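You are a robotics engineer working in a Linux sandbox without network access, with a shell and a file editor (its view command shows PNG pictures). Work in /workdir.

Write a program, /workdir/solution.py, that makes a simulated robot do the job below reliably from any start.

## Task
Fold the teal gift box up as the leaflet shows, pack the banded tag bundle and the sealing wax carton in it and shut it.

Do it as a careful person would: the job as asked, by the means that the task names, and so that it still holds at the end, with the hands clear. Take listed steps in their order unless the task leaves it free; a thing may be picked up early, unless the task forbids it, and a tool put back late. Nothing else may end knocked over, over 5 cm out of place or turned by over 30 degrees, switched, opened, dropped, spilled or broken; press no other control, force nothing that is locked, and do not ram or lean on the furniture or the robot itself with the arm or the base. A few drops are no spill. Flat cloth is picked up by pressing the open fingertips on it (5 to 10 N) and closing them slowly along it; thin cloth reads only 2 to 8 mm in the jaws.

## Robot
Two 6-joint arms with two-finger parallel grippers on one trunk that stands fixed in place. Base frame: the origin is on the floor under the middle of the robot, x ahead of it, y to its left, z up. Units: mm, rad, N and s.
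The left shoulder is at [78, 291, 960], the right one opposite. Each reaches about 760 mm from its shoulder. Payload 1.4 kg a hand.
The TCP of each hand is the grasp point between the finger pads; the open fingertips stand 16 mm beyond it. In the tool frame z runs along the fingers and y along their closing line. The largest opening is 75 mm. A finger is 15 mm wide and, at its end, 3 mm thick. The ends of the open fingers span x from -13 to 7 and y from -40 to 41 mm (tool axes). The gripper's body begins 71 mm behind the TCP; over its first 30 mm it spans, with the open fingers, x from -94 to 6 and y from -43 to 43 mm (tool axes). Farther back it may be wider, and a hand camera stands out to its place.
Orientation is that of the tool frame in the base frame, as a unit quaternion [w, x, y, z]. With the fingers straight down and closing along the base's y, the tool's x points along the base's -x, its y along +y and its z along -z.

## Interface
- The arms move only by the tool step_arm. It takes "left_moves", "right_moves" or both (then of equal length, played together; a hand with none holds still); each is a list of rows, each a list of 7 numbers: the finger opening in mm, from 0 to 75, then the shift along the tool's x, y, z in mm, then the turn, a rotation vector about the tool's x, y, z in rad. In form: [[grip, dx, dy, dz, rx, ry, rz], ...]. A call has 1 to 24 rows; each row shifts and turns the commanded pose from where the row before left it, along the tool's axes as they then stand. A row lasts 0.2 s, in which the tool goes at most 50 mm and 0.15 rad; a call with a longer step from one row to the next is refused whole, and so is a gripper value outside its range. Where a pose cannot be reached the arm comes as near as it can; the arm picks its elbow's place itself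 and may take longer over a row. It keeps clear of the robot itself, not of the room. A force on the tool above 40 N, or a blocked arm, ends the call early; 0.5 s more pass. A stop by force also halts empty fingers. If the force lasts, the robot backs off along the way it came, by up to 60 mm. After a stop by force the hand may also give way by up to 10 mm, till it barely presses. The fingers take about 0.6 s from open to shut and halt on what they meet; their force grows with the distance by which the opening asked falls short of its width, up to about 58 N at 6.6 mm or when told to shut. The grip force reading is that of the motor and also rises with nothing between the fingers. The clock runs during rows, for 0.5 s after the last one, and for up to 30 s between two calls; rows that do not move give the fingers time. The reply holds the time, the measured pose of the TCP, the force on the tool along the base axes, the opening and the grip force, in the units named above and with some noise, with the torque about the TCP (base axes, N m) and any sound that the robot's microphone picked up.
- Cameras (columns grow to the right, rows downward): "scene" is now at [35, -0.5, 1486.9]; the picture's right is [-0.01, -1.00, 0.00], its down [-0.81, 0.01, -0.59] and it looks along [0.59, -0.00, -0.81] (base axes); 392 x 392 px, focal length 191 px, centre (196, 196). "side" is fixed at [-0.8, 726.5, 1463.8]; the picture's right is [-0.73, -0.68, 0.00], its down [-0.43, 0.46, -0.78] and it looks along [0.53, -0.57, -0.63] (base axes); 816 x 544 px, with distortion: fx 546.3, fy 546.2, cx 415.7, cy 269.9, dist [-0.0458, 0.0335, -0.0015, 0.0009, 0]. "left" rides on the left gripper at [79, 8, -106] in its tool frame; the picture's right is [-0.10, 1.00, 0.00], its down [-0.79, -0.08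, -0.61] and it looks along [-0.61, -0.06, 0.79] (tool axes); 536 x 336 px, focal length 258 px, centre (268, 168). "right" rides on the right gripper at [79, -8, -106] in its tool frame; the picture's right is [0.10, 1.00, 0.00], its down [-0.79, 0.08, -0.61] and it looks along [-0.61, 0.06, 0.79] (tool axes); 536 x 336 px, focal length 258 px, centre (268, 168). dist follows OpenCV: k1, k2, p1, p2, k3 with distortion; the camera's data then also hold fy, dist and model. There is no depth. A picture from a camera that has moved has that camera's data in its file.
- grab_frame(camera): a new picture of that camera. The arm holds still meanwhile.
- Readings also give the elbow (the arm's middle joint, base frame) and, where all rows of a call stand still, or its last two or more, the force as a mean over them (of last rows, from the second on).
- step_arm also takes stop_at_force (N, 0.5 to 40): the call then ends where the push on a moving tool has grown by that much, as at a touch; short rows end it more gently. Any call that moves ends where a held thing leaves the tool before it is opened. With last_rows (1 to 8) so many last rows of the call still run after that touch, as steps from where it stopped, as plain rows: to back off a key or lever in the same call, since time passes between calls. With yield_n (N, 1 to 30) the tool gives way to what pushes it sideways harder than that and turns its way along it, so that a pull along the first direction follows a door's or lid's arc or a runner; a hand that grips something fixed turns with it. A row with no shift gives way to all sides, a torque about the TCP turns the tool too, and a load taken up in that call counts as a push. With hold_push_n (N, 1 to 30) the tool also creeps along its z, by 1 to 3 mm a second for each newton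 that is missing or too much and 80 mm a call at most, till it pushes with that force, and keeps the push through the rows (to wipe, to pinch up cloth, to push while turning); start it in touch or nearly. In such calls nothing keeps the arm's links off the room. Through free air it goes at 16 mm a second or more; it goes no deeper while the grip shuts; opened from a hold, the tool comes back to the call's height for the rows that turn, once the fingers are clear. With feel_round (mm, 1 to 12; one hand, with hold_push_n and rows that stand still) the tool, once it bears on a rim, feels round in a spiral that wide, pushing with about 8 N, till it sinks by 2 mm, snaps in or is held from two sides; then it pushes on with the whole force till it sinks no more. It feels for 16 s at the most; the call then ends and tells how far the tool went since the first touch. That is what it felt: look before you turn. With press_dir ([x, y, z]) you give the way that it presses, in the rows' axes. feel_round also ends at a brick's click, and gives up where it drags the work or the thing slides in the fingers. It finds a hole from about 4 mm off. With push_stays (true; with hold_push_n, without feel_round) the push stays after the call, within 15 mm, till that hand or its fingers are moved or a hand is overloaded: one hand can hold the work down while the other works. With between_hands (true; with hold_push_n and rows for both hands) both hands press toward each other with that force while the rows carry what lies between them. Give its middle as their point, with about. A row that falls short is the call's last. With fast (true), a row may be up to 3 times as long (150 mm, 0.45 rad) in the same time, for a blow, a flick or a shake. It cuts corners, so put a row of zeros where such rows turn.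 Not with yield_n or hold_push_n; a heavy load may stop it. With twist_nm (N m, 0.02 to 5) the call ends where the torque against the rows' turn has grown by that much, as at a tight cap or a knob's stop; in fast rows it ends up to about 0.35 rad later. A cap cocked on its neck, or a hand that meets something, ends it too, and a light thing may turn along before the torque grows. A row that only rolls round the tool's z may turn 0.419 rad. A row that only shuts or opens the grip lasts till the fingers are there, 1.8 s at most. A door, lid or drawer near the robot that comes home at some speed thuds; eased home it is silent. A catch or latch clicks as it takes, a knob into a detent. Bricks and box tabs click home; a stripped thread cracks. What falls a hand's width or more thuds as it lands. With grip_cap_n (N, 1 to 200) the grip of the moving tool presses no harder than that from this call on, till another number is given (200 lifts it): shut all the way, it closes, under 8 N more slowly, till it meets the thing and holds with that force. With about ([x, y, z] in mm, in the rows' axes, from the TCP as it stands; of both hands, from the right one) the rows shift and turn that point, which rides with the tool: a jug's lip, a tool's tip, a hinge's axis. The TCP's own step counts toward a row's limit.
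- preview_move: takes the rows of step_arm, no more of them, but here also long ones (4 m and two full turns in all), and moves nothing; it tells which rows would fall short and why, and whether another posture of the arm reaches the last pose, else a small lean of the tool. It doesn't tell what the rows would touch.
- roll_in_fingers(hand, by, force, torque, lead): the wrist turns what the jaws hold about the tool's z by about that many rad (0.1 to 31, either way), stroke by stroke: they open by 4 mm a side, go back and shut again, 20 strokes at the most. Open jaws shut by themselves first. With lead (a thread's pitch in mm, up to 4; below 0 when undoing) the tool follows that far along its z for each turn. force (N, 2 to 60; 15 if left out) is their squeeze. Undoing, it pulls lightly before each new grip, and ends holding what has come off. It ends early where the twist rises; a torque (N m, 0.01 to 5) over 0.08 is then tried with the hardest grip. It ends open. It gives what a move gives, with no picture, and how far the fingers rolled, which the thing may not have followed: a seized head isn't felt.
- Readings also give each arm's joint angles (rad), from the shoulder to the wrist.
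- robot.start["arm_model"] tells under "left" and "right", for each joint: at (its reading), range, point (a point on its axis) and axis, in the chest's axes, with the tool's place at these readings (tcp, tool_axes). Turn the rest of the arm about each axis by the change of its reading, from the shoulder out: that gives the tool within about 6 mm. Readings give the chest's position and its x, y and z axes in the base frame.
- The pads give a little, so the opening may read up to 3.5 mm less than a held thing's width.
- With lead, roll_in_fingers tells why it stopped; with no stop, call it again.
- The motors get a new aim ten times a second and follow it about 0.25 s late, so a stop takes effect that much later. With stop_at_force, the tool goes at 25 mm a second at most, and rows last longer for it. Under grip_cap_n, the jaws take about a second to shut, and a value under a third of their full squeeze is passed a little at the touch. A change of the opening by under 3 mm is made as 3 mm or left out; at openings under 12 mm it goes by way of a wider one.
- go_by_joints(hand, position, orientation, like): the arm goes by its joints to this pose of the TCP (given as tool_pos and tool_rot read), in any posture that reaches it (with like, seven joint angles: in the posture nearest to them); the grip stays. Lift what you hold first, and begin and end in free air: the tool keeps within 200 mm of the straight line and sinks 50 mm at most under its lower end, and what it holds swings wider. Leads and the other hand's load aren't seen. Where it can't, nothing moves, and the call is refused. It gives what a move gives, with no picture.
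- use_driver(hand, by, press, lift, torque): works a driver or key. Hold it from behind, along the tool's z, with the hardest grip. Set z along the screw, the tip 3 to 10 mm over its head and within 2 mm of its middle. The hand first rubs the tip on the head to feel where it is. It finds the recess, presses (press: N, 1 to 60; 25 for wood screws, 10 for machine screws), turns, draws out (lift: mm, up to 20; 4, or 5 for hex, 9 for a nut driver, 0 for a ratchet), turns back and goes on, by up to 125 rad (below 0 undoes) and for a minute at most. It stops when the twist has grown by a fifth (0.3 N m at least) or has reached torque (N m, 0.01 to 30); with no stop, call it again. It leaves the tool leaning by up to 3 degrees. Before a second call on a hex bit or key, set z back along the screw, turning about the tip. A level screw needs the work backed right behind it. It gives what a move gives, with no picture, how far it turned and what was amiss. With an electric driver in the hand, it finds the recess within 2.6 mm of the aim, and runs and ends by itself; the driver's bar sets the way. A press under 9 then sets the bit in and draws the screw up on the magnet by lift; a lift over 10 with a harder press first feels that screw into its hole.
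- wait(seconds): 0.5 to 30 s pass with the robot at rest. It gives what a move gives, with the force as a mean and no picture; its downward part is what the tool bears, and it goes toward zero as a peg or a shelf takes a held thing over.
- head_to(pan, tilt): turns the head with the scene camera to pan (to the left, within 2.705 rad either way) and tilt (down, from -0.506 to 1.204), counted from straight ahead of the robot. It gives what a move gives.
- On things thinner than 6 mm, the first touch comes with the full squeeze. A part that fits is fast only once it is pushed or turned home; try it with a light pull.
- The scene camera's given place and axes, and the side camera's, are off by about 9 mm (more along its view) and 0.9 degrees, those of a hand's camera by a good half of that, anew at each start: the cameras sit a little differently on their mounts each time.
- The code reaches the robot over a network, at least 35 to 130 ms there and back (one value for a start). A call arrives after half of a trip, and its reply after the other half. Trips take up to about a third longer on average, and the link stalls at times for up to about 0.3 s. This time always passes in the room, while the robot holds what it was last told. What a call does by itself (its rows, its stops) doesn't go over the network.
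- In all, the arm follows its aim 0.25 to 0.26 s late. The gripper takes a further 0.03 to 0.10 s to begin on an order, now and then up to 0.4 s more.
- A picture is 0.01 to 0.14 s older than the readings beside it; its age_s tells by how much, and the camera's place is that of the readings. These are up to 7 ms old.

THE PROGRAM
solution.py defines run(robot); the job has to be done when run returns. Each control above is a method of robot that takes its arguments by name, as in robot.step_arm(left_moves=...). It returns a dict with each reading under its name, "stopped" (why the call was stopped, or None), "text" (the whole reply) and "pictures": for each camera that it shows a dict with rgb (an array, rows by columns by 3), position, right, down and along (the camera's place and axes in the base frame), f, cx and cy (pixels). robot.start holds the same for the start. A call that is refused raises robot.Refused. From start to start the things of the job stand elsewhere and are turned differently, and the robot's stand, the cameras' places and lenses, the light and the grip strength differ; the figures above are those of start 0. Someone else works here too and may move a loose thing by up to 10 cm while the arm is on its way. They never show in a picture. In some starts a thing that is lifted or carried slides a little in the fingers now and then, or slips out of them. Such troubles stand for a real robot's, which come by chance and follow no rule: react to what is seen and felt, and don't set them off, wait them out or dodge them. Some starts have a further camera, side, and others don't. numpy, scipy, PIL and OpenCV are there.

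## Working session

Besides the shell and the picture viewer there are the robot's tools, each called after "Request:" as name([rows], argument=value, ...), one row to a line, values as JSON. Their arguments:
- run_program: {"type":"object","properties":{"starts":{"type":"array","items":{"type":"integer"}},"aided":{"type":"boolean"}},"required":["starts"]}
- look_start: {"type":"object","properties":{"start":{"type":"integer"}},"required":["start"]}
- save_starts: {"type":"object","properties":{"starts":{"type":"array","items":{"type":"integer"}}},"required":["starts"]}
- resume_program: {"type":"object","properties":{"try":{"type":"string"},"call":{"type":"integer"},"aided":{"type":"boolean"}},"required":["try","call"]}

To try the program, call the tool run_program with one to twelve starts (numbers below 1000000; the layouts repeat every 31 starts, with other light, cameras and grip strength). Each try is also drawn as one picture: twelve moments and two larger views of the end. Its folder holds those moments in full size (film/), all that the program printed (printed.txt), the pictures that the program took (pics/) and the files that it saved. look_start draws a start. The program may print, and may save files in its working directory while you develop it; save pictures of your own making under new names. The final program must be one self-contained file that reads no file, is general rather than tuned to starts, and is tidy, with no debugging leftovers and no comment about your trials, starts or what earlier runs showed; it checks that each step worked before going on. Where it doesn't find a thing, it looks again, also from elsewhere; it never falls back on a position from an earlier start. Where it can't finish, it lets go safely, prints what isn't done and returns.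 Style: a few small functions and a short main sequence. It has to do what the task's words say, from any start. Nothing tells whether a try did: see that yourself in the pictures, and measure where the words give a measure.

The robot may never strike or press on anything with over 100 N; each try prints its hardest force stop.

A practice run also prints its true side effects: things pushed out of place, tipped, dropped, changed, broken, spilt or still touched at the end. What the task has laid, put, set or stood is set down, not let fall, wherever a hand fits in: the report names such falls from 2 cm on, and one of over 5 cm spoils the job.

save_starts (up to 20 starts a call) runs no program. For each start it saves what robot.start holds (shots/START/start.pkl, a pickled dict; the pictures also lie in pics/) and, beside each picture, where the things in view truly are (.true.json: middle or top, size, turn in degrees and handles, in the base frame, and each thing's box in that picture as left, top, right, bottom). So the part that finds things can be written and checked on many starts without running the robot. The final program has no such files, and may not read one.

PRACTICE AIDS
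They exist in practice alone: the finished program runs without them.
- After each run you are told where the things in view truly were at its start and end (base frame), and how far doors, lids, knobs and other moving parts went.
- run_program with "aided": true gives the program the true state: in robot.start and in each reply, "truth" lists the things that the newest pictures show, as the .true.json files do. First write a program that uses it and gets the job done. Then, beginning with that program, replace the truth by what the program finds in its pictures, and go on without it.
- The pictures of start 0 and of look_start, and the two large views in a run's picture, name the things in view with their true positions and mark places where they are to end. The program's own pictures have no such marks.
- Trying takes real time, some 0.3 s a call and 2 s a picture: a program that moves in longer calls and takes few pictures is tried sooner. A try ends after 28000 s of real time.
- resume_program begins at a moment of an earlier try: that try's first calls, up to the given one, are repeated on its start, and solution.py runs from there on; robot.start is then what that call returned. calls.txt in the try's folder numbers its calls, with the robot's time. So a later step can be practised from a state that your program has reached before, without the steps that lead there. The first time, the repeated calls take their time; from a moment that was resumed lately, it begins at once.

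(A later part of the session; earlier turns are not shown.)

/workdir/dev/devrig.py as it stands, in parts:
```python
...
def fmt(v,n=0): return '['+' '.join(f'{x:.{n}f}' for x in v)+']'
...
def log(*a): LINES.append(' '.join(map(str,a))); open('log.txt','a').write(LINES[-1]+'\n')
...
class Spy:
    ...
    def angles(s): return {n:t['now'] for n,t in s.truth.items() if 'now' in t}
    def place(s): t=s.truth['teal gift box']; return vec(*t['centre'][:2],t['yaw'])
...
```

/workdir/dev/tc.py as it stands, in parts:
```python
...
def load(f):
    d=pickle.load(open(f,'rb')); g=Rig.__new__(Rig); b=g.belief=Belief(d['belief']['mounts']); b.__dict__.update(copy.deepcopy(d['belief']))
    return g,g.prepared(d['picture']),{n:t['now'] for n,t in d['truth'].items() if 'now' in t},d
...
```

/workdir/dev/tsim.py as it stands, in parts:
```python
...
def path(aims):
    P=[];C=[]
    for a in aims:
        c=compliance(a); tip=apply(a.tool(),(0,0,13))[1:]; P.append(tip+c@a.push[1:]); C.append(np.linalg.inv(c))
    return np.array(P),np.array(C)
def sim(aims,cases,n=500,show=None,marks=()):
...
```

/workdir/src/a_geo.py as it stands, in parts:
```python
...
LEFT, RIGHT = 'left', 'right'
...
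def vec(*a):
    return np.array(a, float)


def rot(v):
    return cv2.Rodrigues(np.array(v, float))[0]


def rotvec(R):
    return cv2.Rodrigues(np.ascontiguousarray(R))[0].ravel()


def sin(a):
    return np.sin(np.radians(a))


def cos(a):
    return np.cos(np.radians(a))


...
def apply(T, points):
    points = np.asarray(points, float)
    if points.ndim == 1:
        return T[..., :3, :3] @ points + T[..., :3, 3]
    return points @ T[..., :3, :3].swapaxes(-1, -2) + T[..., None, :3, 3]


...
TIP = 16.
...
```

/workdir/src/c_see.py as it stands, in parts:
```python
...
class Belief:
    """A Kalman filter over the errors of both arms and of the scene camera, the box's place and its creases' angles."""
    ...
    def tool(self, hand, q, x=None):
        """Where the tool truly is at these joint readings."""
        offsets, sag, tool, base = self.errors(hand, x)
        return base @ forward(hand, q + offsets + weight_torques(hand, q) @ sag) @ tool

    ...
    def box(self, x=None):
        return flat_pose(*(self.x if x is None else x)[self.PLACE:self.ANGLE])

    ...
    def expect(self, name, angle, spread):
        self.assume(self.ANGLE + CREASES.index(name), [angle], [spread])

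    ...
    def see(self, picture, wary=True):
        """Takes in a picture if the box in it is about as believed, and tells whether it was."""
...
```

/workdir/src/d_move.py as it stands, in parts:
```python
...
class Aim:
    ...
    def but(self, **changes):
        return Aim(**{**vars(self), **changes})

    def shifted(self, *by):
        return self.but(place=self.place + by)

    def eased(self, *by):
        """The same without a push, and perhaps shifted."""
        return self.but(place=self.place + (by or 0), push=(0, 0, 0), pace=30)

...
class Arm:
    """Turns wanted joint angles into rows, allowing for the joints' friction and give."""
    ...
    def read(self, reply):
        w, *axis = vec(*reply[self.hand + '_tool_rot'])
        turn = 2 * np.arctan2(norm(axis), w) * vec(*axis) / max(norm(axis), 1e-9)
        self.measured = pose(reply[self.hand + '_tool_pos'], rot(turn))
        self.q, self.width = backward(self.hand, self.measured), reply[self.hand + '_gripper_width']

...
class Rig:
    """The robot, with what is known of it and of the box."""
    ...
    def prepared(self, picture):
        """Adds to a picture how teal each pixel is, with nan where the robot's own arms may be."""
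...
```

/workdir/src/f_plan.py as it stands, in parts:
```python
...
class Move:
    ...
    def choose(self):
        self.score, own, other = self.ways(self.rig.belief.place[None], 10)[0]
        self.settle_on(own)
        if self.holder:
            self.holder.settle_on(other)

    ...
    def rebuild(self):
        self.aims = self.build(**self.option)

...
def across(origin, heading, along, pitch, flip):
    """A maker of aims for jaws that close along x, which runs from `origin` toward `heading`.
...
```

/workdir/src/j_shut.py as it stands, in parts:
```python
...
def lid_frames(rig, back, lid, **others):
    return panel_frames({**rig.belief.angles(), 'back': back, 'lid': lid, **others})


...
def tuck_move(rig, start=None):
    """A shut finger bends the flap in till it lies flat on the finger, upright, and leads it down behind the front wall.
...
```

```bash
cd /workdir; cat > /tmp/tk.py <<'E'
import os,sys,re; os.environ['OMP_NUM_THREADS']='1'; os.chdir('/tmp')
import glob
exec(''.join(open(f).read() for f in sorted(glob.glob('/workdir/src/[a-y]_*.py')))+open('/workdir/dev/devrig.py').read())
for s in (0,1,3,6,8,13,19,23,27,28):
    L={e[0]:e for e in pickle.load(open(f'/workdir/runs/065_start{s}/log.pkl','rb'))}
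    txt=open(f'/workdir/runs/065_start{s}/log.txt').read().split('\n')
    for i,l in enumerate(txt):
        if 'r above+bend' in l:
            n=int(l.split()[0]); k=max(int(x.split()[0]) for x in txt[:i] if ' look r ' in x)
            d=pickle.load(open(f'/workdir/runs/065_start{s}/look{k:03d}.pkl','rb'))
            b=Belief(d['belief']['mounts']); b.__dict__.update(d['belief']); pic=d['picture']
            class G: pass
            g=Rig.__new__(Rig); g.belief=b; g.prepared(pic); b.see(pic,True); a=b.angles(); tb=inv(b.box())
            def tips(n,h,pt):
                arm=Arm(h); arm.read(L[n][3]); T=tb@b.tool(h,arm.q); return apply(T,(0,pt*arm.width/2,TIP))[1:]
            calls=[m for m in range(k,n+1) if L[m][1]=='step_arm']; m0=max(m for m in L if m<k and L[m][1]=='step_arm')
            t=L[k][4]; t2=L[n][4]
            lo=[tips(m0,LEFT,p) for p in(-1,1)]; l2=[tips(calls[-1],LEFT,p) for p in (-1,1)]
            print(s,n,'ok  ' if t2['flap']>100 else 'FAIL',f"bel back{a['back']:.0f} lid{a['lid']:.0f} flap{a['flap']:.0f} | true {t['back']:.0f} {t['lid']:.0f} {t['flap']:.0f} -> {t2['back']:.0f} {t2['lid']:.0f} {t2['flap']:.0f} | left",fmt(lo[0]),fmt(lo[1]),'d',fmt(l2[0]-lo[0]),fmt(l2[1]-lo[1]),'right',fmt(tips(calls[-1],RIGHT,0)),len(L[calls[-1]][2]['right_moves']))
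E
python3 /tmp/tk.py
```

```text
0 589 ok   bel back90 lid67 flap56 | true 90 67 54 -> 86 78 110 | left [43 70] [86 39] d [-0 -3] [0 -2] right [-63 83] 20
1 447 FAIL bel back90 lid62 flap66 | true 90 61 64 -> 86 77 64 | left [48 74] [92 42] d [-3 -6] [-3 -5] right [-63 99] 20
1 477 ok   bel back88 lid68 flap45 | true 85 70 56 -> 85 73 118 | left [47 73] [92 42] d [-3 -2] [-3 -2] right [-56 93] 20
3 498 ok   bel back90 lid60 flap65 | true 91 60 63 -> 90 63 121 | left [42 76] [86 45] d [-1 -2] [-1 -2] right [-58 103] 20
6 479 FAIL bel back90 lid62 flap66 | true 90 62 64 -> 86 76 79 | left [45 74] [89 43] d [-1 -6] [-1 -5] right [-64 98] 20
6 509 FAIL bel back87 lid71 flap48 | true 86 72 51 -> 86 79 80 | left [45 69] [90 38] d [-2 -3] [-2 -3] right [-67 86] 20
6 539 FAIL bel back88 lid70 flap43 | true 86 72 46 -> 87 72 46 | left [46 69] [91 39] d [-12 1] [-13 -1] right [-23 97] 20
6 579 FAIL bel back88 lid69 flap43 | true 86 71 51 -> 86 79 84 | left [46 70] [91 40] d [-0 -3] [-0 -3] right [-66 88] 20
6 609 FAIL bel back87 lid71 flap42 | true 86 73 38 -> 86 80 76 | left [45 68] [89 38] d [2 -3] [2 -4] right [-67 84] 20
8 443 ok   bel back90 lid63 flap64 | true 90 63 62 -> 86 70 119 | left [43 72] [86 41] d [0 -1] [0 -1] right [-57 94] 20
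13 440 FAIL bel back91 lid61 flap64 | true 90 61 63 -> 90 67 63 | left [49 74] [93 43] d [-14 -2] [-15 -3] right [-20 108] 20
13 470 ok   bel back87 lid72 flap44 | true 86 73 45 -> 86 78 110 | left [47 70] [91 39] d [-2 -3] [-2 -3] right [-63 82] 20
19 462 ok   bel back90 lid58 flap62 | true 90 58 60 -> 90 61 124 | left [43 76] [87 45] d [-1 -1] [-2 -1] right [-53 108] 20
23 596 FAIL bel back90 lid63 flap68 | true 90 63 66 -> 90 66 66 | left [46 73] [90 41] d [-18 -1] [-19 -2] right [-16 97] 20
23 642 ok   bel back86 lid73 flap47 | true 85 74 55 -> 85 72 120 | left [50 70] [95 41] d [-2 4] [-2 3] right [-51 84] 20
27 646 ok   bel back91 lid62 flap58 | true 90 62 56 -> 89 68 118 | left [44 74] [88 42] d [-2 -2] [-2 -2] right [-58 89] 20
28 611 FAIL bel back90 lid66 flap58 | true 90 65 56 -> 90 69 56 | left [44 72] [88 40] d [-3 -1] [-3 -2] right [-23 101] 20
28 649 ok   bel back87 lid72 flap41 | true 86 73 41 -> 86 74 116 | left [51 70] [96 40] d [-1 1] [-1 1] right [-55 88] 20
```

```bash
cat > /tmp/t2.py <<'E'
__name__='x'; exec(open('/workdir/dev/tsim.py').read())
def table(name,aims,k,high=28,sets=((.3,3.2,62,12),(.4,3.2,62,12),(.4,4.5,62,6),(.6,4.5,62,6),(.4,3.2,50,20))):
    print(name)
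    cases=np.array([(dv,dz,mu,kf,rest,high,pre) for mu,kf,rest,pre in sets for dv in (-5,0,5) for dz in (-8,-4,0,4,8)],float)
    o=sim(aims,cases,300)
    for n,s in enumerate(sets): print(s,' | '.join(' '.join(f'{o[k][1][j]:3.0f}/{o[k][0][j]:2.0f}/{np.clip(o[k][2][j],-9,99):<2.0f}' for j in range(15*n+5*i,15*n+5*i+5)) for i in range(3)))
g.belief.expect('flap',62,1)
m=tuck_move(g,28); m.choose(); m.rebuild()
aims=m.aims['bend']+m.aims['down']
table('bend',aims,len(m.aims['bend'])-2)
E
cd /workdir; python3 /tmp/t2.py
```

```text
bend
(0.3, 3.2, 62, 12)  74/31/1  130/33/43 127/33/39 123/32/33 116/31/25 |  74/30/-4  75/32/-2  90/33/18 131/34/40 127/34/33 |  74/30/-8  76/31/-6  77/32/-6  82/33/0  134/36/40
(0.4, 3.2, 62, 12) 131/31/43 129/31/39 126/31/35 122/32/31 117/31/27 |  76/31/-1  92/32/21 132/33/40 129/32/34 121/31/26 |  76/30/-5  78/32/-4  81/33/0  136/34/40 132/34/34
(0.4, 4.5, 62, 6) 119/29/39 117/30/36 112/29/32 108/29/27 102/29/23 | 121/28/35 119/28/33 115/29/31 110/29/26 104/29/22 | 122/26/32 119/26/29 115/27/27 111/28/24 105/28/20
(0.6, 4.5, 62, 6) 119/29/39 117/30/37 113/30/34 109/30/29 104/30/24 | 121/28/35 119/28/33 115/29/31 111/29/27 105/29/22 | 122/26/32 119/26/29 115/27/27 111/28/24 105/28/20
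(0.4, 3.2, 50, 20)  74/31/3  129/33/42 127/33/37 125/33/34 121/33/31 |  75/31/-1  76/33/0  133/34/42 131/34/38 126/33/31 |  75/31/-4  77/32/-4  78/34/-2 136/36/43 134/36/39
```

```bash
cat > /tmp/t3.py <<'E'
__name__='x'; exec(open('/workdir/dev/tsim.py').read())
g.belief.expect('flap',62,1)
m=tuck_move(g,28); m.choose(); m.rebuild()
aims=m.aims['bend'][:7]
print([fmt(a.place[1:]) for a in aims]); print(path(aims)[0].round())
fine=[]
for a,b in zip(aims,aims[1:]):
    for t in (0,.33,.67): fine.append(a.but(place=a.place+t*(b.place-a.place),push=a.push+t*(b.push-a.push),axes=rot(t*rotvec(b.axes@a.axes.T))@a.axes))
sim(fine,np.array([(0,-4,.4,3.2,62,28,12)]),200,show=0)
E
cd /workdir; python3 /tmp/t3.py
```

```text
['[-89 121]', '[-83 113]', '[-79 107]', '[-74 103]', '[-68 99]', '[-61 98]', '[-61 98]']
[[-90. 123.]
 [-85. 115.]
 [-73. 112.]
 [-59. 109.]
 [-42. 108.]
 [-24. 106.]
 [-16. 108.]]
1 29 62 35 N0.0 T0.0
2 29 63 35 N0.5 T-0.1
3 29 67 35 N0.9 T-0.1
4 29 72 35 N1.3 T-0.3
5 29 76 35 N1.7 T-0.4
6 29 80 35 N2.1 T-0.5
7 29 84 35 N2.5 T-0.6
8 29 89 35 N2.9 T-0.6
9 29 93 35 N3.3 T-0.5
10 29 98 35 N3.7 T-0.3
11 29 102 35 N4.1 T-0.0
12 29 107 35 N4.5 T0.4
13 29 112 35 N4.9 T0.8
14 30 117 35 N5.2 T1.3
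15 30 123 36 N5.4 T2.0
16 30 126 36 N5.4 T2.1
17 31 129 39 N5.2 T2.1
```

```bash
cat > /workdir/dev/tsim2.py <<'E'
__name__='x'; exec(open('/workdir/dev/tsim.py').read())
def sim(aims,lefts,cases,n=900,show=None):
    """lefts: per aim (rise wanted, force)"""
    P,K=path(aims); dv,dz,mu,kf,rest,rise0,bias=cases.T; N=len(cases); E=np.c_[dv,dz]
    tilts=[np.arctan2(a.axes[1,2],-a.axes[2,2]) for a in aims]
    p=P[0]+E; th=np.radians(rise0); ph=np.radians(rest); hy=np.radians(8); ph0=ph-hy; H=vec(86.6,52.4); out=[]
    lid0=np.radians(90-(.55*66-8))+0*th; s=np.zeros((3,N)); prev=[None]*3; thl=th.copy()
    F0=(6.4*57.3*(lid0-th)-35+bias)/42
    for i in range(len(P)-1):
        for t in np.linspace(0,1,n):
            cmd=P[i]+t*(P[i+1]-P[i])+E; Kk=K[i]+t*(K[i+1]-K[i]); tl=tilts[i]+t*(tilts[i+1]-tilts[i])-np.radians(10)
            lr,lf=np.array(lefts[i])+t*(np.array(lefts[i+1])-lefts[i])
            c=H+163*np.c_[-np.cos(th),np.sin(th)]; a=th-ph; d=np.c_[-np.cos(a),np.sin(a)]; nn=np.c_[d[:,1],-d[:,0]]
            up=vec(-np.sin(tl),np.cos(tl)); fn=vec(np.cos(tl),np.sin(tl)); Ft=0; Tl=0; Tf=0
            r=((p-c)*d).sum(1); h=((p-c)*nn).sum(1); e=c+42.4*d
            cons=[(np.where((r>0)&(r<42.4)&(h>-3),np.maximum(4.4-h,0),0),-nn,d,r,p-4.4*nn)]
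            for pt in (e,c):
                l=(pt-p)@up; hh=(pt-p)@fn-np.maximum(l-38,0)*.25
                cons.append((np.where((l>0)&(hh>-3),np.maximum(4.4-hh,0),0),fn[None],-up[None],l,pt))
            for j,(pen,nv,tv,co,pt) in enumerate(cons):
                Nf=3*pen
                if prev[j] is not None: s[j]+=(co-prev[j])*3
                prev[j]=co; s[j]=np.clip(s[j],-mu*Nf,mu*Nf); F=nv*Nf[:,None]+tv*s[j][:,None]; Ft=Ft+F
                lv=pt-H; Tl=Tl-(lv[:,0]*F[:,1]-lv[:,1]*F[:,0]); lv=pt-c; Tf=Tf+(lv[:,0]*F[:,1]-lv[:,1]*F[:,0])
            inside=e[:,1]<53.8; wall=np.where(inside&(e[:,0]>-80),np.maximum(-77-e[:,0],0)*3,0); Tf=Tf+wall*42
            ph0=np.maximum(ph0,.55*ph-hy); lid0=np.minimum(lid0,np.pi/2-(.55*(np.pi/2-th)-hy))
            tf=Tf-kf*57.3*(ph-ph0); tf=np.sign(tf)*np.maximum(abs(tf)-kf*57.3*hy,0)
            left=np.maximum(F0+lf+.3*42*(th-thl-np.radians(lr)),0)
            tq=Tl-6.4*57.3*(th-lid0)-35-left*42+np.maximum(-th,0)*3e4; tq=np.sign(tq)*np.maximum(abs(tq)-6.4*57.3*hy-wall*80,0)
            p=p+.1*((cmd-p)@Kk.T-Ft); ph=ph+.12*tf/42**2; th=th+.12*tq/170**2
        out.append((np.degrees(th),np.degrees(ph),r,e,p-E-apply(aims[i+1].tool(),(0,0,13))[1:]))
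        if show is not None: print(i+1,*[f'{x[show]:.0f}' for x in out[-1][:3]],'edge',fmt(e[show]),'lag',fmt(out[-1][4][show]),'F',fmt(Ft[show],1))
    return out
SETS=((.3,3.2,62,0),(.5,3.2,62,0),(.5,3.2,62,45),(.9,3.2,62,0),(.5,4.2,50,0),(.5,2.4,70,0))
def table(aims,lefts,ks,high=28,sets=SETS,dzs=(-8,0,8),dvs=(-6,0,6)):
    cases=np.array([(dv,dz,mu,kf,rest,high,b) for mu,kf,rest,b in sets for dv in dvs for dz in dzs],float)
    o=sim(aims,lefts,cases); m=len(dzs); w=m*len(dvs)
    for k in ks:
        print('step',k,'flap/rise/r/edge v/lag v')
        for n,s in enumerate(sets): print(f'{str(s):20}',' | '.join(' '.join(f'{o[k][1][j]:3.0f}/{o[k][0][j]:2.0f}/{np.clip(o[k][2][j],-9,99):2.0f}/{o[k][3][j][0]:3.0f}/{o[k][4][j][0]:<3.0f}' for j in range(w*n+m*i,w*n+m*i+m)) for i in range(len(dvs))))
E
cat > /tmp/t4.py <<'E'
exec(open('/workdir/dev/tsim2.py').read())
g.belief.expect('flap',62,1)
m=tuck_move(g,28); m.choose(); m.rebuild()
aims=m.aims['bend'][:7]
table(aims,[(0,0)]*len(aims),[len(aims)-2])
E
cd /workdir; time python3 /tmp/t4.py
```

```text
step 5 flap/rise/r/edge v/lag v
(0.3, 3.2, 62, 0)    111/24/28/-65/2    60/23/-9/-97/45   60/24/-9/-97/45  | 111/23/25/-65/-4   57/23/-9/-98/45   60/24/-9/-97/45  | 106/21/20/-69/-13  59/23/-9/-98/45   60/24/-9/-96/45 
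(0.5, 3.2, 62, 0)    120/29/40/-55/10  115/30/33/-58/8   103/29/24/-68/3   | 119/27/35/-57/2   118/29/31/-56/3   105/28/22/-67/-2  | 116/26/31/-60/-6  115/27/26/-60/-6  106/27/19/-67/-8 
(0.5, 3.2, 62, 45)   117/26/34/-59/6   106/26/24/-68/1    83/24/13/-84/-2  | 116/25/32/-60/-1  109/25/23/-66/-4   85/24/12/-83/-7  | 115/25/30/-61/-8  110/25/22/-65/-9   87/24/11/-82/-13
(0.9, 3.2, 62, 0)    120/29/40/-55/10  115/30/34/-58/8   103/29/24/-67/3   | 119/27/35/-57/2   118/29/31/-56/3   105/28/22/-67/-2  | 116/26/31/-60/-6  115/27/26/-60/-6  106/27/20/-67/-8 
(0.5, 4.2, 50, 0)     49/23/-9/-102/45   47/23/-9/-102/45   47/24/-9/-101/45  |  49/23/-9/-102/45   50/24/-9/-101/45   50/24/-9/-100/45  |  50/23/-9/-102/45   50/24/-9/-101/45   50/24/-9/-100/45 
(0.5, 2.4, 70, 0)    122/30/39/-53/11  120/29/30/-55/10  113/29/21/-60/7   | 121/28/35/-55/3   120/29/28/-56/3   115/28/20/-59/2   | 120/27/31/-56/-4  119/28/26/-57/-4  113/27/18/-61/-5 
real	0m3.108s
user	0m2.327s
sys	0m0.101s
```

```bash
cat > /tmp/t5.py <<'E'
exec(open('/workdir/dev/tsim2.py').read())
def design(high=28,rest=62,below=5,t0=8,t1=20,F=6,end=14,press=14):
    at=across((0,0),90,0,0,0)
    def hook(rise,flap,force,tilt):
        _,v,z=apply(lid_frames(g,89,91-rise,flap=flap)['flap'],(0,343,0))
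        a=np.arctan2(52.4-z,86.6-v)
        return at(v-4.4+below*sin(tilt-10),z-below-3*cos(tilt),tilt,0,push=(force*np.cos(a),force*np.sin(a)),pace=8)
    first=hook(high,rest,0,t0)
    bend=[hook(high,rest+t*(90+high-rest),F*(.2+.8*t),t0+t*(t1-t0)) for t in (.25,.5,.75,1)]
    down=[hook(rise,90+rise,F,t1) for rise in np.linspace(high,end,4)[1:]]
    e=down[-1]
    aims=[first.eased(0,-12,0),first,*bend,*down,e,e,e.but(push=.5*e.push).shifted(0,0,6),e.eased(0,-6,16),e.eased(0,-16,45)]
    lefts=[(0,0)]*6+[(-(high-end)*t,2.5*t) for t in(.33,.67,1)]+[(-high,press)]*5
    return aims,lefts
if __name__!='y':
    aims,lefts=design()
    print([fmt(a.place[1:]) for a in aims])
    table(aims,lefts,[4,7,9,12])
E
cd /workdir; time python3 /tmp/t5.py
```

```text
['[-108 97]', '[-96 97]', '[-89 89]', '[-80 84]', '[-70 80]', '[-60 79]', '[-66 67]', '[-70 54]', '[-74 42]', '[-74 42]', '[-74 42]', '[-74 48]', '[-80 58]', '[-90 87]']
step 4 flap/rise/r/edge v/lag v
(0.3, 3.2, 62, 0)    107/31/63/-64/4   108/31/56/-63/4   109/31/49/-62/3   | 112/31/64/-60/2   113/31/57/-59/2   110/24/30/-65/-5  | 118/31/65/-55/1   119/31/58/-54/1   114/24/29/-62/-9 
(0.5, 3.2, 62, 0)    109/29/59/-63/4   110/29/52/-62/3   111/29/44/-61/3   | 115/29/58/-59/2   116/29/50/-58/1   117/28/41/-58/1   | 120/28/57/-56/-1  123/28/49/-54/-0  123/28/41/-54/-1 
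(0.5, 3.2, 62, 45)   109/28/58/-64/3   110/28/51/-63/3   111/29/44/-62/2   | 115/28/57/-60/1   116/28/49/-59/1   113/25/35/-63/-4  | 120/28/57/-56/-2  122/28/49/-54/-1  118/25/33/-59/-6 
(0.9, 3.2, 62, 0)    109/29/58/-63/4   110/29/51/-62/3   111/29/44/-61/3   | 116/28/57/-59/2   117/28/49/-58/1   117/29/43/-57/1   | 120/28/57/-56/-1  123/28/49/-54/-0  123/29/43/-53/-0 
(0.5, 4.2, 50, 0)     96/30/64/-72/-3   97/30/57/-71/-3   99/31/51/-69/-3  | 104/30/63/-67/-4  105/30/56/-65/-4  106/30/49/-64/-5  | 110/30/64/-62/-5  111/30/56/-61/-6  113/30/49/-60/-6 
(0.5, 2.4, 70, 0)    118/29/55/-57/9   120/29/48/-56/9   119/29/42/-55/9   | 122/28/54/-55/5   124/28/46/-53/6   125/29/40/-52/6   | 122/28/54/-54/-1  124/28/46/-53/-0  126/28/38/-51/0  
step 7 flap/rise/r/edge v/lag v
(0.3, 3.2, 62, 0)    107/24/75/-68/16  108/24/67/-67/15  109/24/60/-66/15  | 110/24/76/-65/13  113/24/69/-63/14  109/12/30/-68/3   | 111/26/81/-64/9   113/25/71/-63/8   115/23/58/-62/7  
(0.5, 3.2, 62, 0)    110/18/59/-67/14  112/18/51/-66/14  113/18/44/-65/13  | 110/17/58/-67/7   112/17/50/-66/8   114/17/41/-64/8   | 110/19/64/-67/3   112/18/55/-65/3   114/16/41/-64/2  
(0.5, 3.2, 62, 45)   109/17/58/-68/13  111/17/50/-66/13  112/17/43/-65/13  | 109/16/56/-68/7   112/16/48/-66/7   112/14/35/-66/5   | 109/15/57/-68/1   112/15/49/-66/1   111/12/33/-66/-1 
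(0.9, 3.2, 62, 0)    109/17/58/-67/13  112/17/50/-66/14  113/18/43/-65/13  | 110/16/57/-67/7   112/16/49/-66/7   115/17/43/-64/8   | 110/16/57/-67/1   112/16/49/-66/1   115/17/43/-64/2  
(0.5, 4.2, 50, 0)     99/19/66/-75/8   100/19/58/-74/7   102/19/51/-73/7   | 106/19/64/-70/7   108/19/56/-69/6   109/19/49/-68/6   | 108/18/64/-68/2   111/18/56/-66/2   113/18/48/-65/3  
(0.5, 2.4, 70, 0)    111/17/56/-66/14  113/17/48/-65/14  116/18/42/-63/15  | 111/19/63/-66/9   114/19/54/-64/9   116/17/42/-63/9   | 111/21/69/-65/5   114/21/60/-64/5   116/20/50/-62/5  
step 9 flap/rise/r/edge v/lag v
(0.3, 3.2, 62, 0)     90/-1/17/-76/2    88/-0/ 9/-77/2    88/-0/ 3/-78/1   |  96/-0/21/-72/-2   89/-0/12/-77/-4   88/-0/ 6/-77/-4  |  98/-0/25/-70/-6   95/-0/17/-72/-8   89/-0/ 9/-77/-10
(0.5, 3.2, 62, 0)     92/-0/20/-75/3    89/-0/12/-77/2    89/ 1/ 7/-77/2   | 100/ 2/29/-70/-0  100/ 3/24/-71/-1   94/ 2/14/-75/-3  | 105/13/63/-71/-2  107/13/54/-69/-1  110/11/39/-67/-2 
(0.5, 3.2, 62, 45)    92/-0/20/-75/3    89/-0/12/-77/2    89/ 0/ 5/-77/2   |  97/-0/24/-71/-1   93/-0/16/-74/-3   89/-0/ 8/-77/-4  | 104/10/54/-71/-3  106/ 7/39/-68/-3  106/ 7/32/-69/-4 
(0.9, 3.2, 62, 0)    102/12/57/-73/8   104/12/49/-71/8   101/ 9/31/-73/5   | 105/11/55/-71/3   107/11/47/-69/4   110/12/42/-67/5   | 105/11/56/-71/-2  107/11/48/-69/-2  110/12/42/-67/-1 
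(0.5, 4.2, 50, 0)     96/15/64/-78/4    96/15/57/-78/3    91/ 3/14/-78/2   |  90/-0/24/-76/-3   89/-0/16/-77/-4   91/ 2/14/-77/-4  | 103/11/57/-72/-3  106/ 9/44/-69/-3  103/ 7/30/-70/-5 
(0.5, 2.4, 70, 0)     98/-0/21/-70/4    94/-0/13/-73/3    89/-0/ 5/-77/2   | 106/ 6/39/-68/3   106/ 6/33/-68/2   107/ 7/28/-68/1   | 106/16/68/-70/-0  109/15/59/-68/0   111/15/49/-66/0  
step 12 flap/rise/r/edge v/lag v
(0.3, 3.2, 62, 0)     88/-1/-9/-78/-0   88/-1/-9/-78/-0   88/-1/-9/-78/-0  |  88/-1/-9/-78/-0   88/-1/-9/-78/-0   88/-1/-9/-78/-0  |  88/-1/-9/-78/-0   88/-1/-9/-78/-0   88/-1/-9/-78/-0 
(0.5, 3.2, 62, 0)     88/-1/-9/-78/-0   88/-1/-9/-78/-0   88/-1/-9/-78/-0  |  88/-1/-9/-78/-0   88/-1/-9/-78/-0   88/-1/-9/-78/-0  |  88/-1/-9/-78/-0   88/-1/-9/-78/-0   88/-1/-9/-78/-0 
(0.5, 3.2, 62, 45)    88/-1/-9/-78/-0   88/-1/-9/-78/-0   88/-1/-9/-78/-0  |  88/-1/-9/-78/-0   88/-1/-9/-78/-0   88/-1/-9/-78/-0  |  88/-1/-9/-78/-0   88/-1/-9/-78/-0   88/-1/-9/-78/-0 
(0.9, 3.2, 62, 0)     88/-1/-9/-78/-0   88/-1/-9/-78/-0   88/-1/-9/-78/-0  |  88/-1/-9/-78/-0   88/-1/-9/-78/-0   88/-1/-9/-78/-0  |  88/-1/-9/-78/-0   88/-1/-9/-78/-0   88/-1/-9/-77/-0 
(0.5, 4.2, 50, 0)     87/-0/-9/-78/-0   87/-0/-9/-78/-0   87/-0/-9/-78/-0  |  87/-0/-9/-78/-0   88/-0/-9/-78/-0   88/-0/-9/-78/-0  |  88/-0/-9/-78/-0   88/-0/-9/-78/-0   88/-0/-9/-78/-0 
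(0.5, 2.4, 70, 0)     88/-1/-9/-77/-0   88/-1/-9/-77/-0   88/-1/-9/-77/-0  |  88/-1/-9/-77/-0   88/-1/-9/-77/-0   88/-1/-9/-77/-0  |  88/-1/-9/-77/-0   88/-1/-9/-77/-0   88/-1/-9/-77/-0 
real	0m4.702s
user	0m3.666s
sys	0m0.085s
```

```bash
cat > /tmp/t6.py <<'E'
__name__='y'; exec(open('/tmp/t5.py').read().replace("exec(open('/workdir/dev/tsim2.py').read())","exec(open('/workdir/dev/tsim2.py').read()); __name__='y'"))
rs=np.random.RandomState(0); N=400
cases=np.c_[rs.randn(N)*5,rs.randn(N)*6,rs.uniform(.3,.9,N),rs.uniform(2.5,4.2,N),rs.uniform(48,68,N),25+rs.randn(N)*1.5,rs.uniform(-30,60,N)]
for kw in (dict(),dict(t1=24),dict(t0=14,t1=24),dict(t0=14,t1=24,below=8),dict(t1=24,below=8),dict(t1=24,below=11),dict(t1=24,below=8,F=5),dict(t1=24,below=8,F=7),dict(t1=24,below=8,end=17),dict(t1=24,below=8,press=9)):
    aims,lefts=design(high=25,rest=58,**kw); o=sim(aims,lefts,cases,700)
    top=np.max([x[1] for x in o],0); ok=o[-1][1]>84
    print(kw,f'bent {np.mean(o[4][1]>92):.2f} in {ok.mean():.2f} top {np.percentile(top,[5,50,95]).round()} edge v after down {np.percentile(o[7][3][:,0],[5,50,95]).round()} lag bend {np.percentile(o[4][4][:,0],[5,50,95]).round()} down {np.percentile(o[7][4],[5,50,95],axis=0).round().T}'.replace('\n',''))
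E
cd /workdir; time python3 /tmp/t6.py
```

```text
{} bent 0.95 in 0.95 top [ 98. 113. 120.] edge v after down [-75. -67. -64.] lag bend [-6.  0.  7.] down [[-3.  7. 14.] [ 1.  4.  7.]]
{'t1': 24} bent 0.95 in 0.95 top [ 97. 112. 123.] edge v after down [-75. -66. -62.] lag bend [-6.  1.  6.] down [[-0.  9. 15.] [ 2.  5.  8.]]
{'t0': 14, 't1': 24} bent 0.94 in 0.94 top [ 92. 112. 123.] edge v after down [-76. -66. -62.] lag bend [-6.  1.  6.] down [[ 0.  9. 15.] [ 2.  5.  8.]]
{'t0': 14, 't1': 24, 'below': 8} bent 0.97 in 0.97 top [ 99. 113. 123.] edge v after down [-73. -66. -62.] lag bend [-5.  1.  6.] down [[ 0.  9. 15.] [ 2.  5.  8.]]
{'t1': 24, 'below': 8} bent 0.99 in 0.98 top [101. 113. 123.] edge v after down [-73. -66. -62.] lag bend [-5.  1.  6.] down [[ 1.  9. 15.] [ 2.  5.  8.]]
{'t1': 24, 'below': 11} bent 0.99 in 0.98 top [102. 113. 122.] edge v after down [-72. -66. -62.] lag bend [-5.  0.  6.] down [[-0.  9. 14.] [ 2.  5.  7.]]
{'t1': 24, 'below': 8, 'F': 5} bent 0.97 in 0.95 top [ 96. 108. 120.] edge v after down [-76. -68. -63.] lag bend [-8. -3.  2.] down [[-1.  6. 11.] [ 0.  3.  6.]]
{'t1': 24, 'below': 8, 'F': 7} bent 0.99 in 0.97 top [105. 117. 124.] edge v after down [-70. -64. -60.] lag bend [-2.  4. 10.] down [[ 1. 11. 18.] [ 3.  7.  9.]]
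{'t1': 24, 'below': 8, 'end': 17} bent 0.99 in 0.93 top [101. 113. 123.] edge v after down [-73. -65. -60.] lag bend [-5.  1.  6.] down [[ 0.  8. 13.] [ 1.  4.  6.]]
{'t1': 24, 'below': 8, 'press': 9} bent 0.99 in 0.85 top [101. 113. 123.] edge v after down [-73. -66. -62.] lag bend [-5.  1.  6.] down [[ 1.  9. 15.] [ 2.  5.  8.]]
real	0m34.581s
user	0m32.843s
sys	0m0.090s
```

```bash
cd /workdir; for s in 0 1 3 6 8 11 13 14 19 23 27 28; do echo "--- $s"; sed -n '/== click_home/,/MARK click_home/p' runs/065_start$s/log.txt | grep -vE "^  >|== click|MARK" | cut -c1-150; done | head -210
```

```text
--- 0
368 717s   r lean e[-1 -7 -6] g11/11   box[465 98 10]
369 721s   r open e[-1 -12 -6] g69/2   box[466 93 11]
   !370 heard: click, click
371 728s   r press+up e[-5 -12 -8] g68/0   top=82 inner=99
--- 1
272 544s   r lean e[4 -4 -7] g11/8   
273 548s   r open e[5 -9 -5] g68/2   inner=102 top=78 far=92 box[401 167 12]
   !274 heard: click, click
275 555s   r press+up e[1 -10 -2] g68/0   inner=92 top=88 far=89
--- 3
295 581s   r lean e[2 -4 -9] g10/9   top=73 inner=107
296 585s   r open e[1 -10 -5] g68/3   far=92 box[372 158 22]
   !297 heard: click, click
298 592s   r press+up e[-0 -12 -5] g68/0   far=90 top=89 inner=91
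--- 6
312 588s   r lean e[1 -6 -8] g10/10   top=72
313 592s   r open e[2 -12 -4] g68/2   far=91 top=73 box[385 162 31]
   !314 stopped: stopped in row 21 (right hand): the arm was blocked; the commanded pose is now t
   !314 heard: click, click
314 597s   r press+up e[-1 -9 -14] g68/0   far=89 top=83 inner=96
--- 8
284 577s   r lean e[2 -3 -8] g11/12   inner=107 top=74
285 581s   r open e[2 -8 -5] g68/3   inner=104 top=76 far=90 box[410 154 26]
   !286 stopped: stopped in row 22 (right hand): the arm was blocked; the commanded pose is now t
   !286 heard: click, click
286 586s   r press+up e[3 -5 -13] g68/0   inner=98 top=81
--- 11
   UNREACHABLE right -0.05 [0.85 1.38 0.41 1.46 1.66 0.88]
   !317 stopped: stopped in row 9 (right hand): the held thing left the tool; the commanded pose 
317 617s   r lean e[1 -64 3] g0/0   near=81 nfe=79 front=26 top=55 inner=37 ffe=84 box[406 220 -5]
   UNREACHABLE right -0.13 [1.01 1.42 0.24 1.31 2.14 0.24]
318 622s   r open e[-1 -70 -1] g68/0   front=39 top=60 inner=40 ffe=86 box[406 224 -5]
   UNREACHABLE right -0.13 [1.02 1.43 0.24 1.31 2.14 0.09]
   !319 stopped: stopped in row 21 (right hand): the arm was blocked; the commanded pose is now t
319 626s   r press+up e[0 -81 -6] g68/0   nfe=91 front=26 top=77 inner=51 far=90 box[398 226 -6]
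   UNREACHABLE right -0.13 [1.08 1.49 0.24 1.29 2.16 -0.61]
   !320 stopped: stopped in row 15 (right hand): the arm was blocked (hand on something outside);
320 630s   r press+up e[-11 -76 -18] g68/0   near=85 nfe=87 front=11 top=86 inner=58 far=86 box[378 229 -8]
   UNREACHABLE right -0.13 [1.07 1.48 0.24 1.29 2.16 -0.46]
   !321 stopped: stopped in row 16 (right hand): the arm was blocked (hand on something outside);
321 633s   r press+up e[-10 -79 -20] g68/0   near=82 front=5 top=92 inner=64
   UNREACHABLE right -0.13 [1.08 1.48 0.24 1.29 2.16 -0.54]
   !322 stopped: stopped in row 16 (right hand): the arm was blocked (hand on something outside);
322 637s   r press+up e[-9 -78 -14] g68/0   near=80 front=8 top=88 box[372 230 -8]
   UNREACHABLE right -0.13 [1.09 1.49 0.24 1.29 2.16 -0.69]
   !323 stopped: stopped in row 14 (right hand): the arm was blocked (hand on something outside);
323 640s   r press+up e[-14 -74 -15] g68/0   near=84 front=3 inner=66 far=81 box[357 232 -9]
   UNREACHABLE right -0.13 [1.06 1.48 0.24 1.29 2.15 -0.38]
   !324 stopped: stopped in row 16 (right hand): the arm was blocked (hand on something outside);
324 644s   r press+up e[-26 -88 -16] g68/0   near=79 front=6 inner=63
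   UNREACHABLE right -0.13 [1.07 1.45 0.24 1.32 2.16 -0.37]
   !326 left hand out of reach: row 8 (row 8: joint 4 at its end (1 is at the shoulder); short by 18.0 mm and 0.
   SURPRISE {'front': np.float64(84.29289104218846), 'top': np.float64(85.00000000195196), 'inner': np.float64(95.00000001248685)}
328 650s look r 58/115 d[3 -7 -1] E[39 5 3] W front:83/21 top:90/73 inner:100/50 far:82/74 ffe:78/84 fbe:85/79 | nfe=82 front=21 top=73 inner=50 far=7
388 760s   r lean e[3 -3 -7] g11/10   top=76 inner=104
389 764s   r open e[4 -8 -3] g68/2   top=80 inner=100 far=91 box[420 128 29]
   !390 stopped: stopped in row 21 (right hand): the arm was blocked; the commanded pose is now t
   !390 heard: click, click
390 769s   r press+up e[1 -6 -14] g68/0   top=84 inner=96 far=89
--- 13
277 551s   r lean e[8 -6 -3] g10/11   box[410 158 27]
278 555s   r open e[6 -12 -3] g68/2   box[412 152 28]
   !279 heard: click, click
280 562s   r press+up e[-2 -16 -4] g68/0   top=82 inner=98 box[415 150 30]
--- 14
316 651s   r lean e[0 -6 -7] g11/6   
317 654s   r open e[-1 -11 -6] g68/2   inner=106 box[438 134 11]
   !318 heard: click, click
319 662s   r press+up e[-4 -13 -7] g68/0   inner=97 top=83
--- 19
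276 552s   r lean e[3 -5 -2] g10/9   far=90 box[395 164 19]
277 555s   r open e[1 -10 2] g68/2   top=63 inner=117 far=91 box[396 159 20]
   !278 heard: click, click
279 563s   r press+up e[-9 -14 0] g68/0   top=82 inner=99 far=89 box[399 157 22]
--- 23
404 761s   r lean e[1 -8 -4] g11/11   inner=107 top=73 box[493 120 11]
405 765s   r open e[2 -13 -3] g69/2   inner=103 top=77 box[494 113 12]
   !406 heard: click, click
408 773s   r press+up e[-2 -14 -2] g68/0   inner=98 top=82
--- 27
354 686s   r lean e[1 -12 5] g10/11   near=88 top=59 inner=121 box[470 102 3]
355 690s   r open e[2 -15 -3] g68/3   top=55 box[471 98 4]
357 697s   r press+up e[-8 -18 -9] g68/0   top=58
   !358 stopped: stopped in row 13 (right hand): the arm was blocked; the commanded pose is now t
358 700s   r press+up e[-9 -10 -19] g68/0   top=53 box[475 96 5]
   !359 stopped: stopped in row 12 (right hand): the arm was blocked; the commanded pose is now t
359 703s   r press+up e[-8 -16 -20] g68/0   top=46 inner=115 box[474 81 6]
   !360 stopped: stopped in row 13 (right hand): the arm was blocked; the commanded pose is now t
360 706s   r press+up e[-8 -18 -20] g68/0   top=41 front=87 inner=104 far=88 box[470 69 6]
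   !361 stopped: stopped in row 12 (right hand): the arm was blocked; the commanded pose is now t
361 709s   r press+up e[-8 -21 -18] g68/0   nfe=86 near=85 top=32 front=63 inner=81 ffe=87 box[465 56 6]
   !362 stopped: stopped in row 15 (right hand): the arm was blocked; the commanded pose is now t
362 713s   r press+up e[-20 -61 -19] g68/0   nfe=79 near=81 top=30 front=41 inner=69 ffe=83
365 717s look r 28/128 BAD d[0 0 0] E[-26 58 -6] W top:48/30 front:50/42 inner:48/69 | ffe=78 far=82 box[494 39 7]
   SURPRISE {'nfe': np.float64(-3.925606904042837)}
366 717s look r 58/89 d[-21 43 -1] E[-6 17 -2] W nfe:-4/78 top:45/30 front:71/42 inner:57/69 | 
407 809s   r lean e[-2 -11 -5] g11/12   box[480 73 8]
408 812s   r open e[-2 -13 -8] g68/3   far=89
   !409 stopped: stopped in row 19 (right hand): the force on the tool passed its limit at 40 N (
409 817s   r press+up e[-3 1 -21] g68/0   top=49 inner=117 box[482 69 9]
   !410 stopped: stopped in row 13 (right hand): the arm was blocked; the commanded pose is now t
410 820s   r press+up e[-9 -7 -21] g68/0   top=45 inner=112 far=88 box[474 51 9]
   !411 stopped: stopped in row 12 (right hand): the arm was blocked; the commanded pose is now t
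411 823s   r press+up e[-8 -12 -22] g68/0   top=40 front=87 inner=100 box[472 37 9]
   !412 stopped: stopped in row 13 (right hand): the arm was blocked; the commanded pose is now t
412 826s   r press+up e[-12 -19 -22] g68/0   nfe=88 top=32 front=76 inner=86 box[465 23 8]
   !413 stopped: stopped in row 14 (right hand): the arm was blocked; the commanded pose is now t
413 829s   r press+up e[-26 -49 -19] g68/0   nfe=80 near=81 front=52 inner=75 ffe=84
   !414 stopped: stopped in row 17 (right hand): the arm was blocked; the commanded pose is now t
414 833s   r press+up e[-21 -48 -21] g68/0   front=40 inner=72 ffe=82
417 837s look r 29/119 BAD d[0 0 0] E[-14 71 -3] W top:48/31 front:50/42 inner:48/72 | nfe=78 front=42 ffe=78 far=82 box[495 1 8]
   SURPRISE {'nfe': np.float64(47.99999999991037)}
418 837s look r 45/77 d[1 41 -0] E[-12 30 -1] W nfe:48/78 top:50/31 front:60/42 inner:57/72 | 
461 941s   r lean e[-1 -14 -6] g11/10   box[482 110 11]
462 945s   r open e[-1 -16 -9] g68/3   far=89
   !463 heard: click, click
465 953s   r press+up e[-2 -15 -6] g68/0   top=81 inner=100
--- 28
308 628s   r lean e[2 -5 -5] g10/11   top=59 inner=120
309 632s   r open e[-1 -12 -5] g68/3   near=88 box[400 103 20]
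311 639s   r press+up e[-4 -13 -6] g68/0   top=72 inner=108
   !312 stopped: stopped in row 13 (right hand): the arm was blocked; the commanded pose is now t
312 643s   r press+up e[-7 -10 -20] g68/0   top=62 inner=113
   !313 stopped: stopped in row 13 (right hand): the arm was blocked; the commanded pose is now t
313 646s   r press+up e[-15 -19 -22] g68/0   top=58 inner=111 box[406 87 20]
   !314 stopped: stopped in row 13 (right hand): the arm was blocked; the commanded pose is now t
314 649s   r press+up e[-16 -33 -19] g68/0   inner=116 far=88 box[409 77 21]
   !315 stopped: stopped in row 13 (right hand): the arm was blocked; the commanded pose is now t
315 652s   r press+up e[-17 -38 -19] g68/0   box[407 71 21]
   !316 stopped: stopped in row 16 (right hand): the arm was blocked; the commanded pose is now t
316 656s   r press+up e[-14 -32 -22] g68/0   front=88 top=54 inner=101 box[410 65 20]
319 659s look r 42/112 BAD d[0 0 0] E[-57 74 -1] W top:48/39 inner:48/72 | nfe=81 near=82 front=51 top=39 inner=72 ffe=81 far=83 box[454 54 20]
320 659s look r 56/101 d[-23 20 -1] E[-31 62 2] W near:86/82 top:48/39 inner:62/72 | 
356 737s   r lean e[-3 -6 -11] g10/10   box[443 45 20]
357 741s   r open e[-3 -12 -7] g68/3   top=62 inner=118 box[444 39 21]
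359 748s   r press+up e[-4 -14 -7] g68/0   top=77 inner=103
   !360 stopped: stopped in row 18 (right hand): the arm was blocked; the commanded pose is now t
360 752s   r press+up e[-10 -12 -20] g68/0   top=68 inner=109
   !361 stopped: stopped in row 13 (right hand): the arm was blocked; the commanded pose is now t
361 756s   r press+up e[-14 -19 -20] g68/0   top=64 inner=108 box[447 23 20]
   !362 stopped: stopped in row 13 (right hand): the arm was blocked; the commanded pose is now t
362 759s   r press+up e[-22 -32 -19] g68/0   inner=112 far=88 box[449 13 21]
   !363 stopped: stopped in row 19 (right hand): the arm was blocked; the commanded pose is now t
363 763s   r press+up e[-21 -38 -19] g68/0   top=62 inner=113 box[449 8 22]
   !364 stopped: stopped in row 16 (right hand): the arm was blocked; the commanded pose is now t
364 767s   r press+up e[-18 -29 -22] g68/0   front=88 top=57 inner=97 box[451 2 22]
367 770s look r 38/121 BAD d[0 0 0] E[-43 79 1] W top:48/43 inner:48/70 | nfe=82 near=84 front=51 top=43 inner=70 ffe=82 far=84 box[490 -9 21]
368 770s look r 53/101 d[-8 23 -0] E[-29 59 3] W near:89/84 front:57/51 top:49/43 inner:57/70 | 
405 856s   r lean e[-1 -7 -7] g10/11   box[442 72 21]
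406 860s   r open e[-1 -12 -5] g68/2   top=65 inner=114 box[443 67 22]
408 868s   r press+up e[-7 -15 -7] g68/0   top=73 inner=107
   !409 stopped: stopped in row 17 (right hand): the arm was blocked; the commanded pose is now t
409 872s   r press+up e[-9 -13 -21] g68/0   top=64 inner=113 box[446 63 23]
   !410 stopped: stopped in row 12 (right hand): the arm was blocked; the commanded pose is now t
410 875s   r press+up e[-14 -18 -21] g68/0   top=60 inner=108 box[449 51 22]
   !411 stopped: stopped in row 13 (right hand): the arm was blocked; the commanded pose is now t
411 878s   r press+up e[-16 -28 -22] g68/0   box[449 41 22]
   !412 stopped: stopped in row 17 (right hand): the arm was blocked; the commanded pose is now t
412 882s   r press+up e[-15 -35 -20] g68/0   top=58 box[451 33 23]
   !413 stopped: stopped in row 16 (right hand): the arm was blocked; the commanded pose is now t
413 886s   r press+up e[-18 -32 -23] g68/0   top=56 inner=97 box[448 26 22]
   SURPRISE {'nfe': np.float64(96.14882618784605)}
416 889s look r 37/96 BAD d[0 0 0] E[-46 84 1] W nfe:96/82 top:48/42 inner:48/70 nbe:48/88 | nfe=82 near=83 front=51 top=42 inner=70 ffe=82 far=83 box
   SURPRISE {'front': np.float64(43.46179196276384), 'top': np.float64(55.210619795490324), 'inner': np.float64(56.47078810299915)}
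417 889s look r 50/88 d[-5 32 -0] E[-30 57 3] W nfe:96/82 near:89/83 front:44/51 top:56/42 inner:57/70 nbe:48/88 | 
453 968s   r lean e[-4 -6 -9] g10/11   box[479 3 24]
454 972s   r open e[-3 -12 -4] g69/2   top=66 inner=114 back=2 box[481 -3 25]
   !455 stopped: stopped in row 24 (right hand): the arm was blocked; the commanded pose is now t
   !455 heard: click, click
455 978s   r press+up e[-1 -10 -12] g68/0   top=79 inner=100
```

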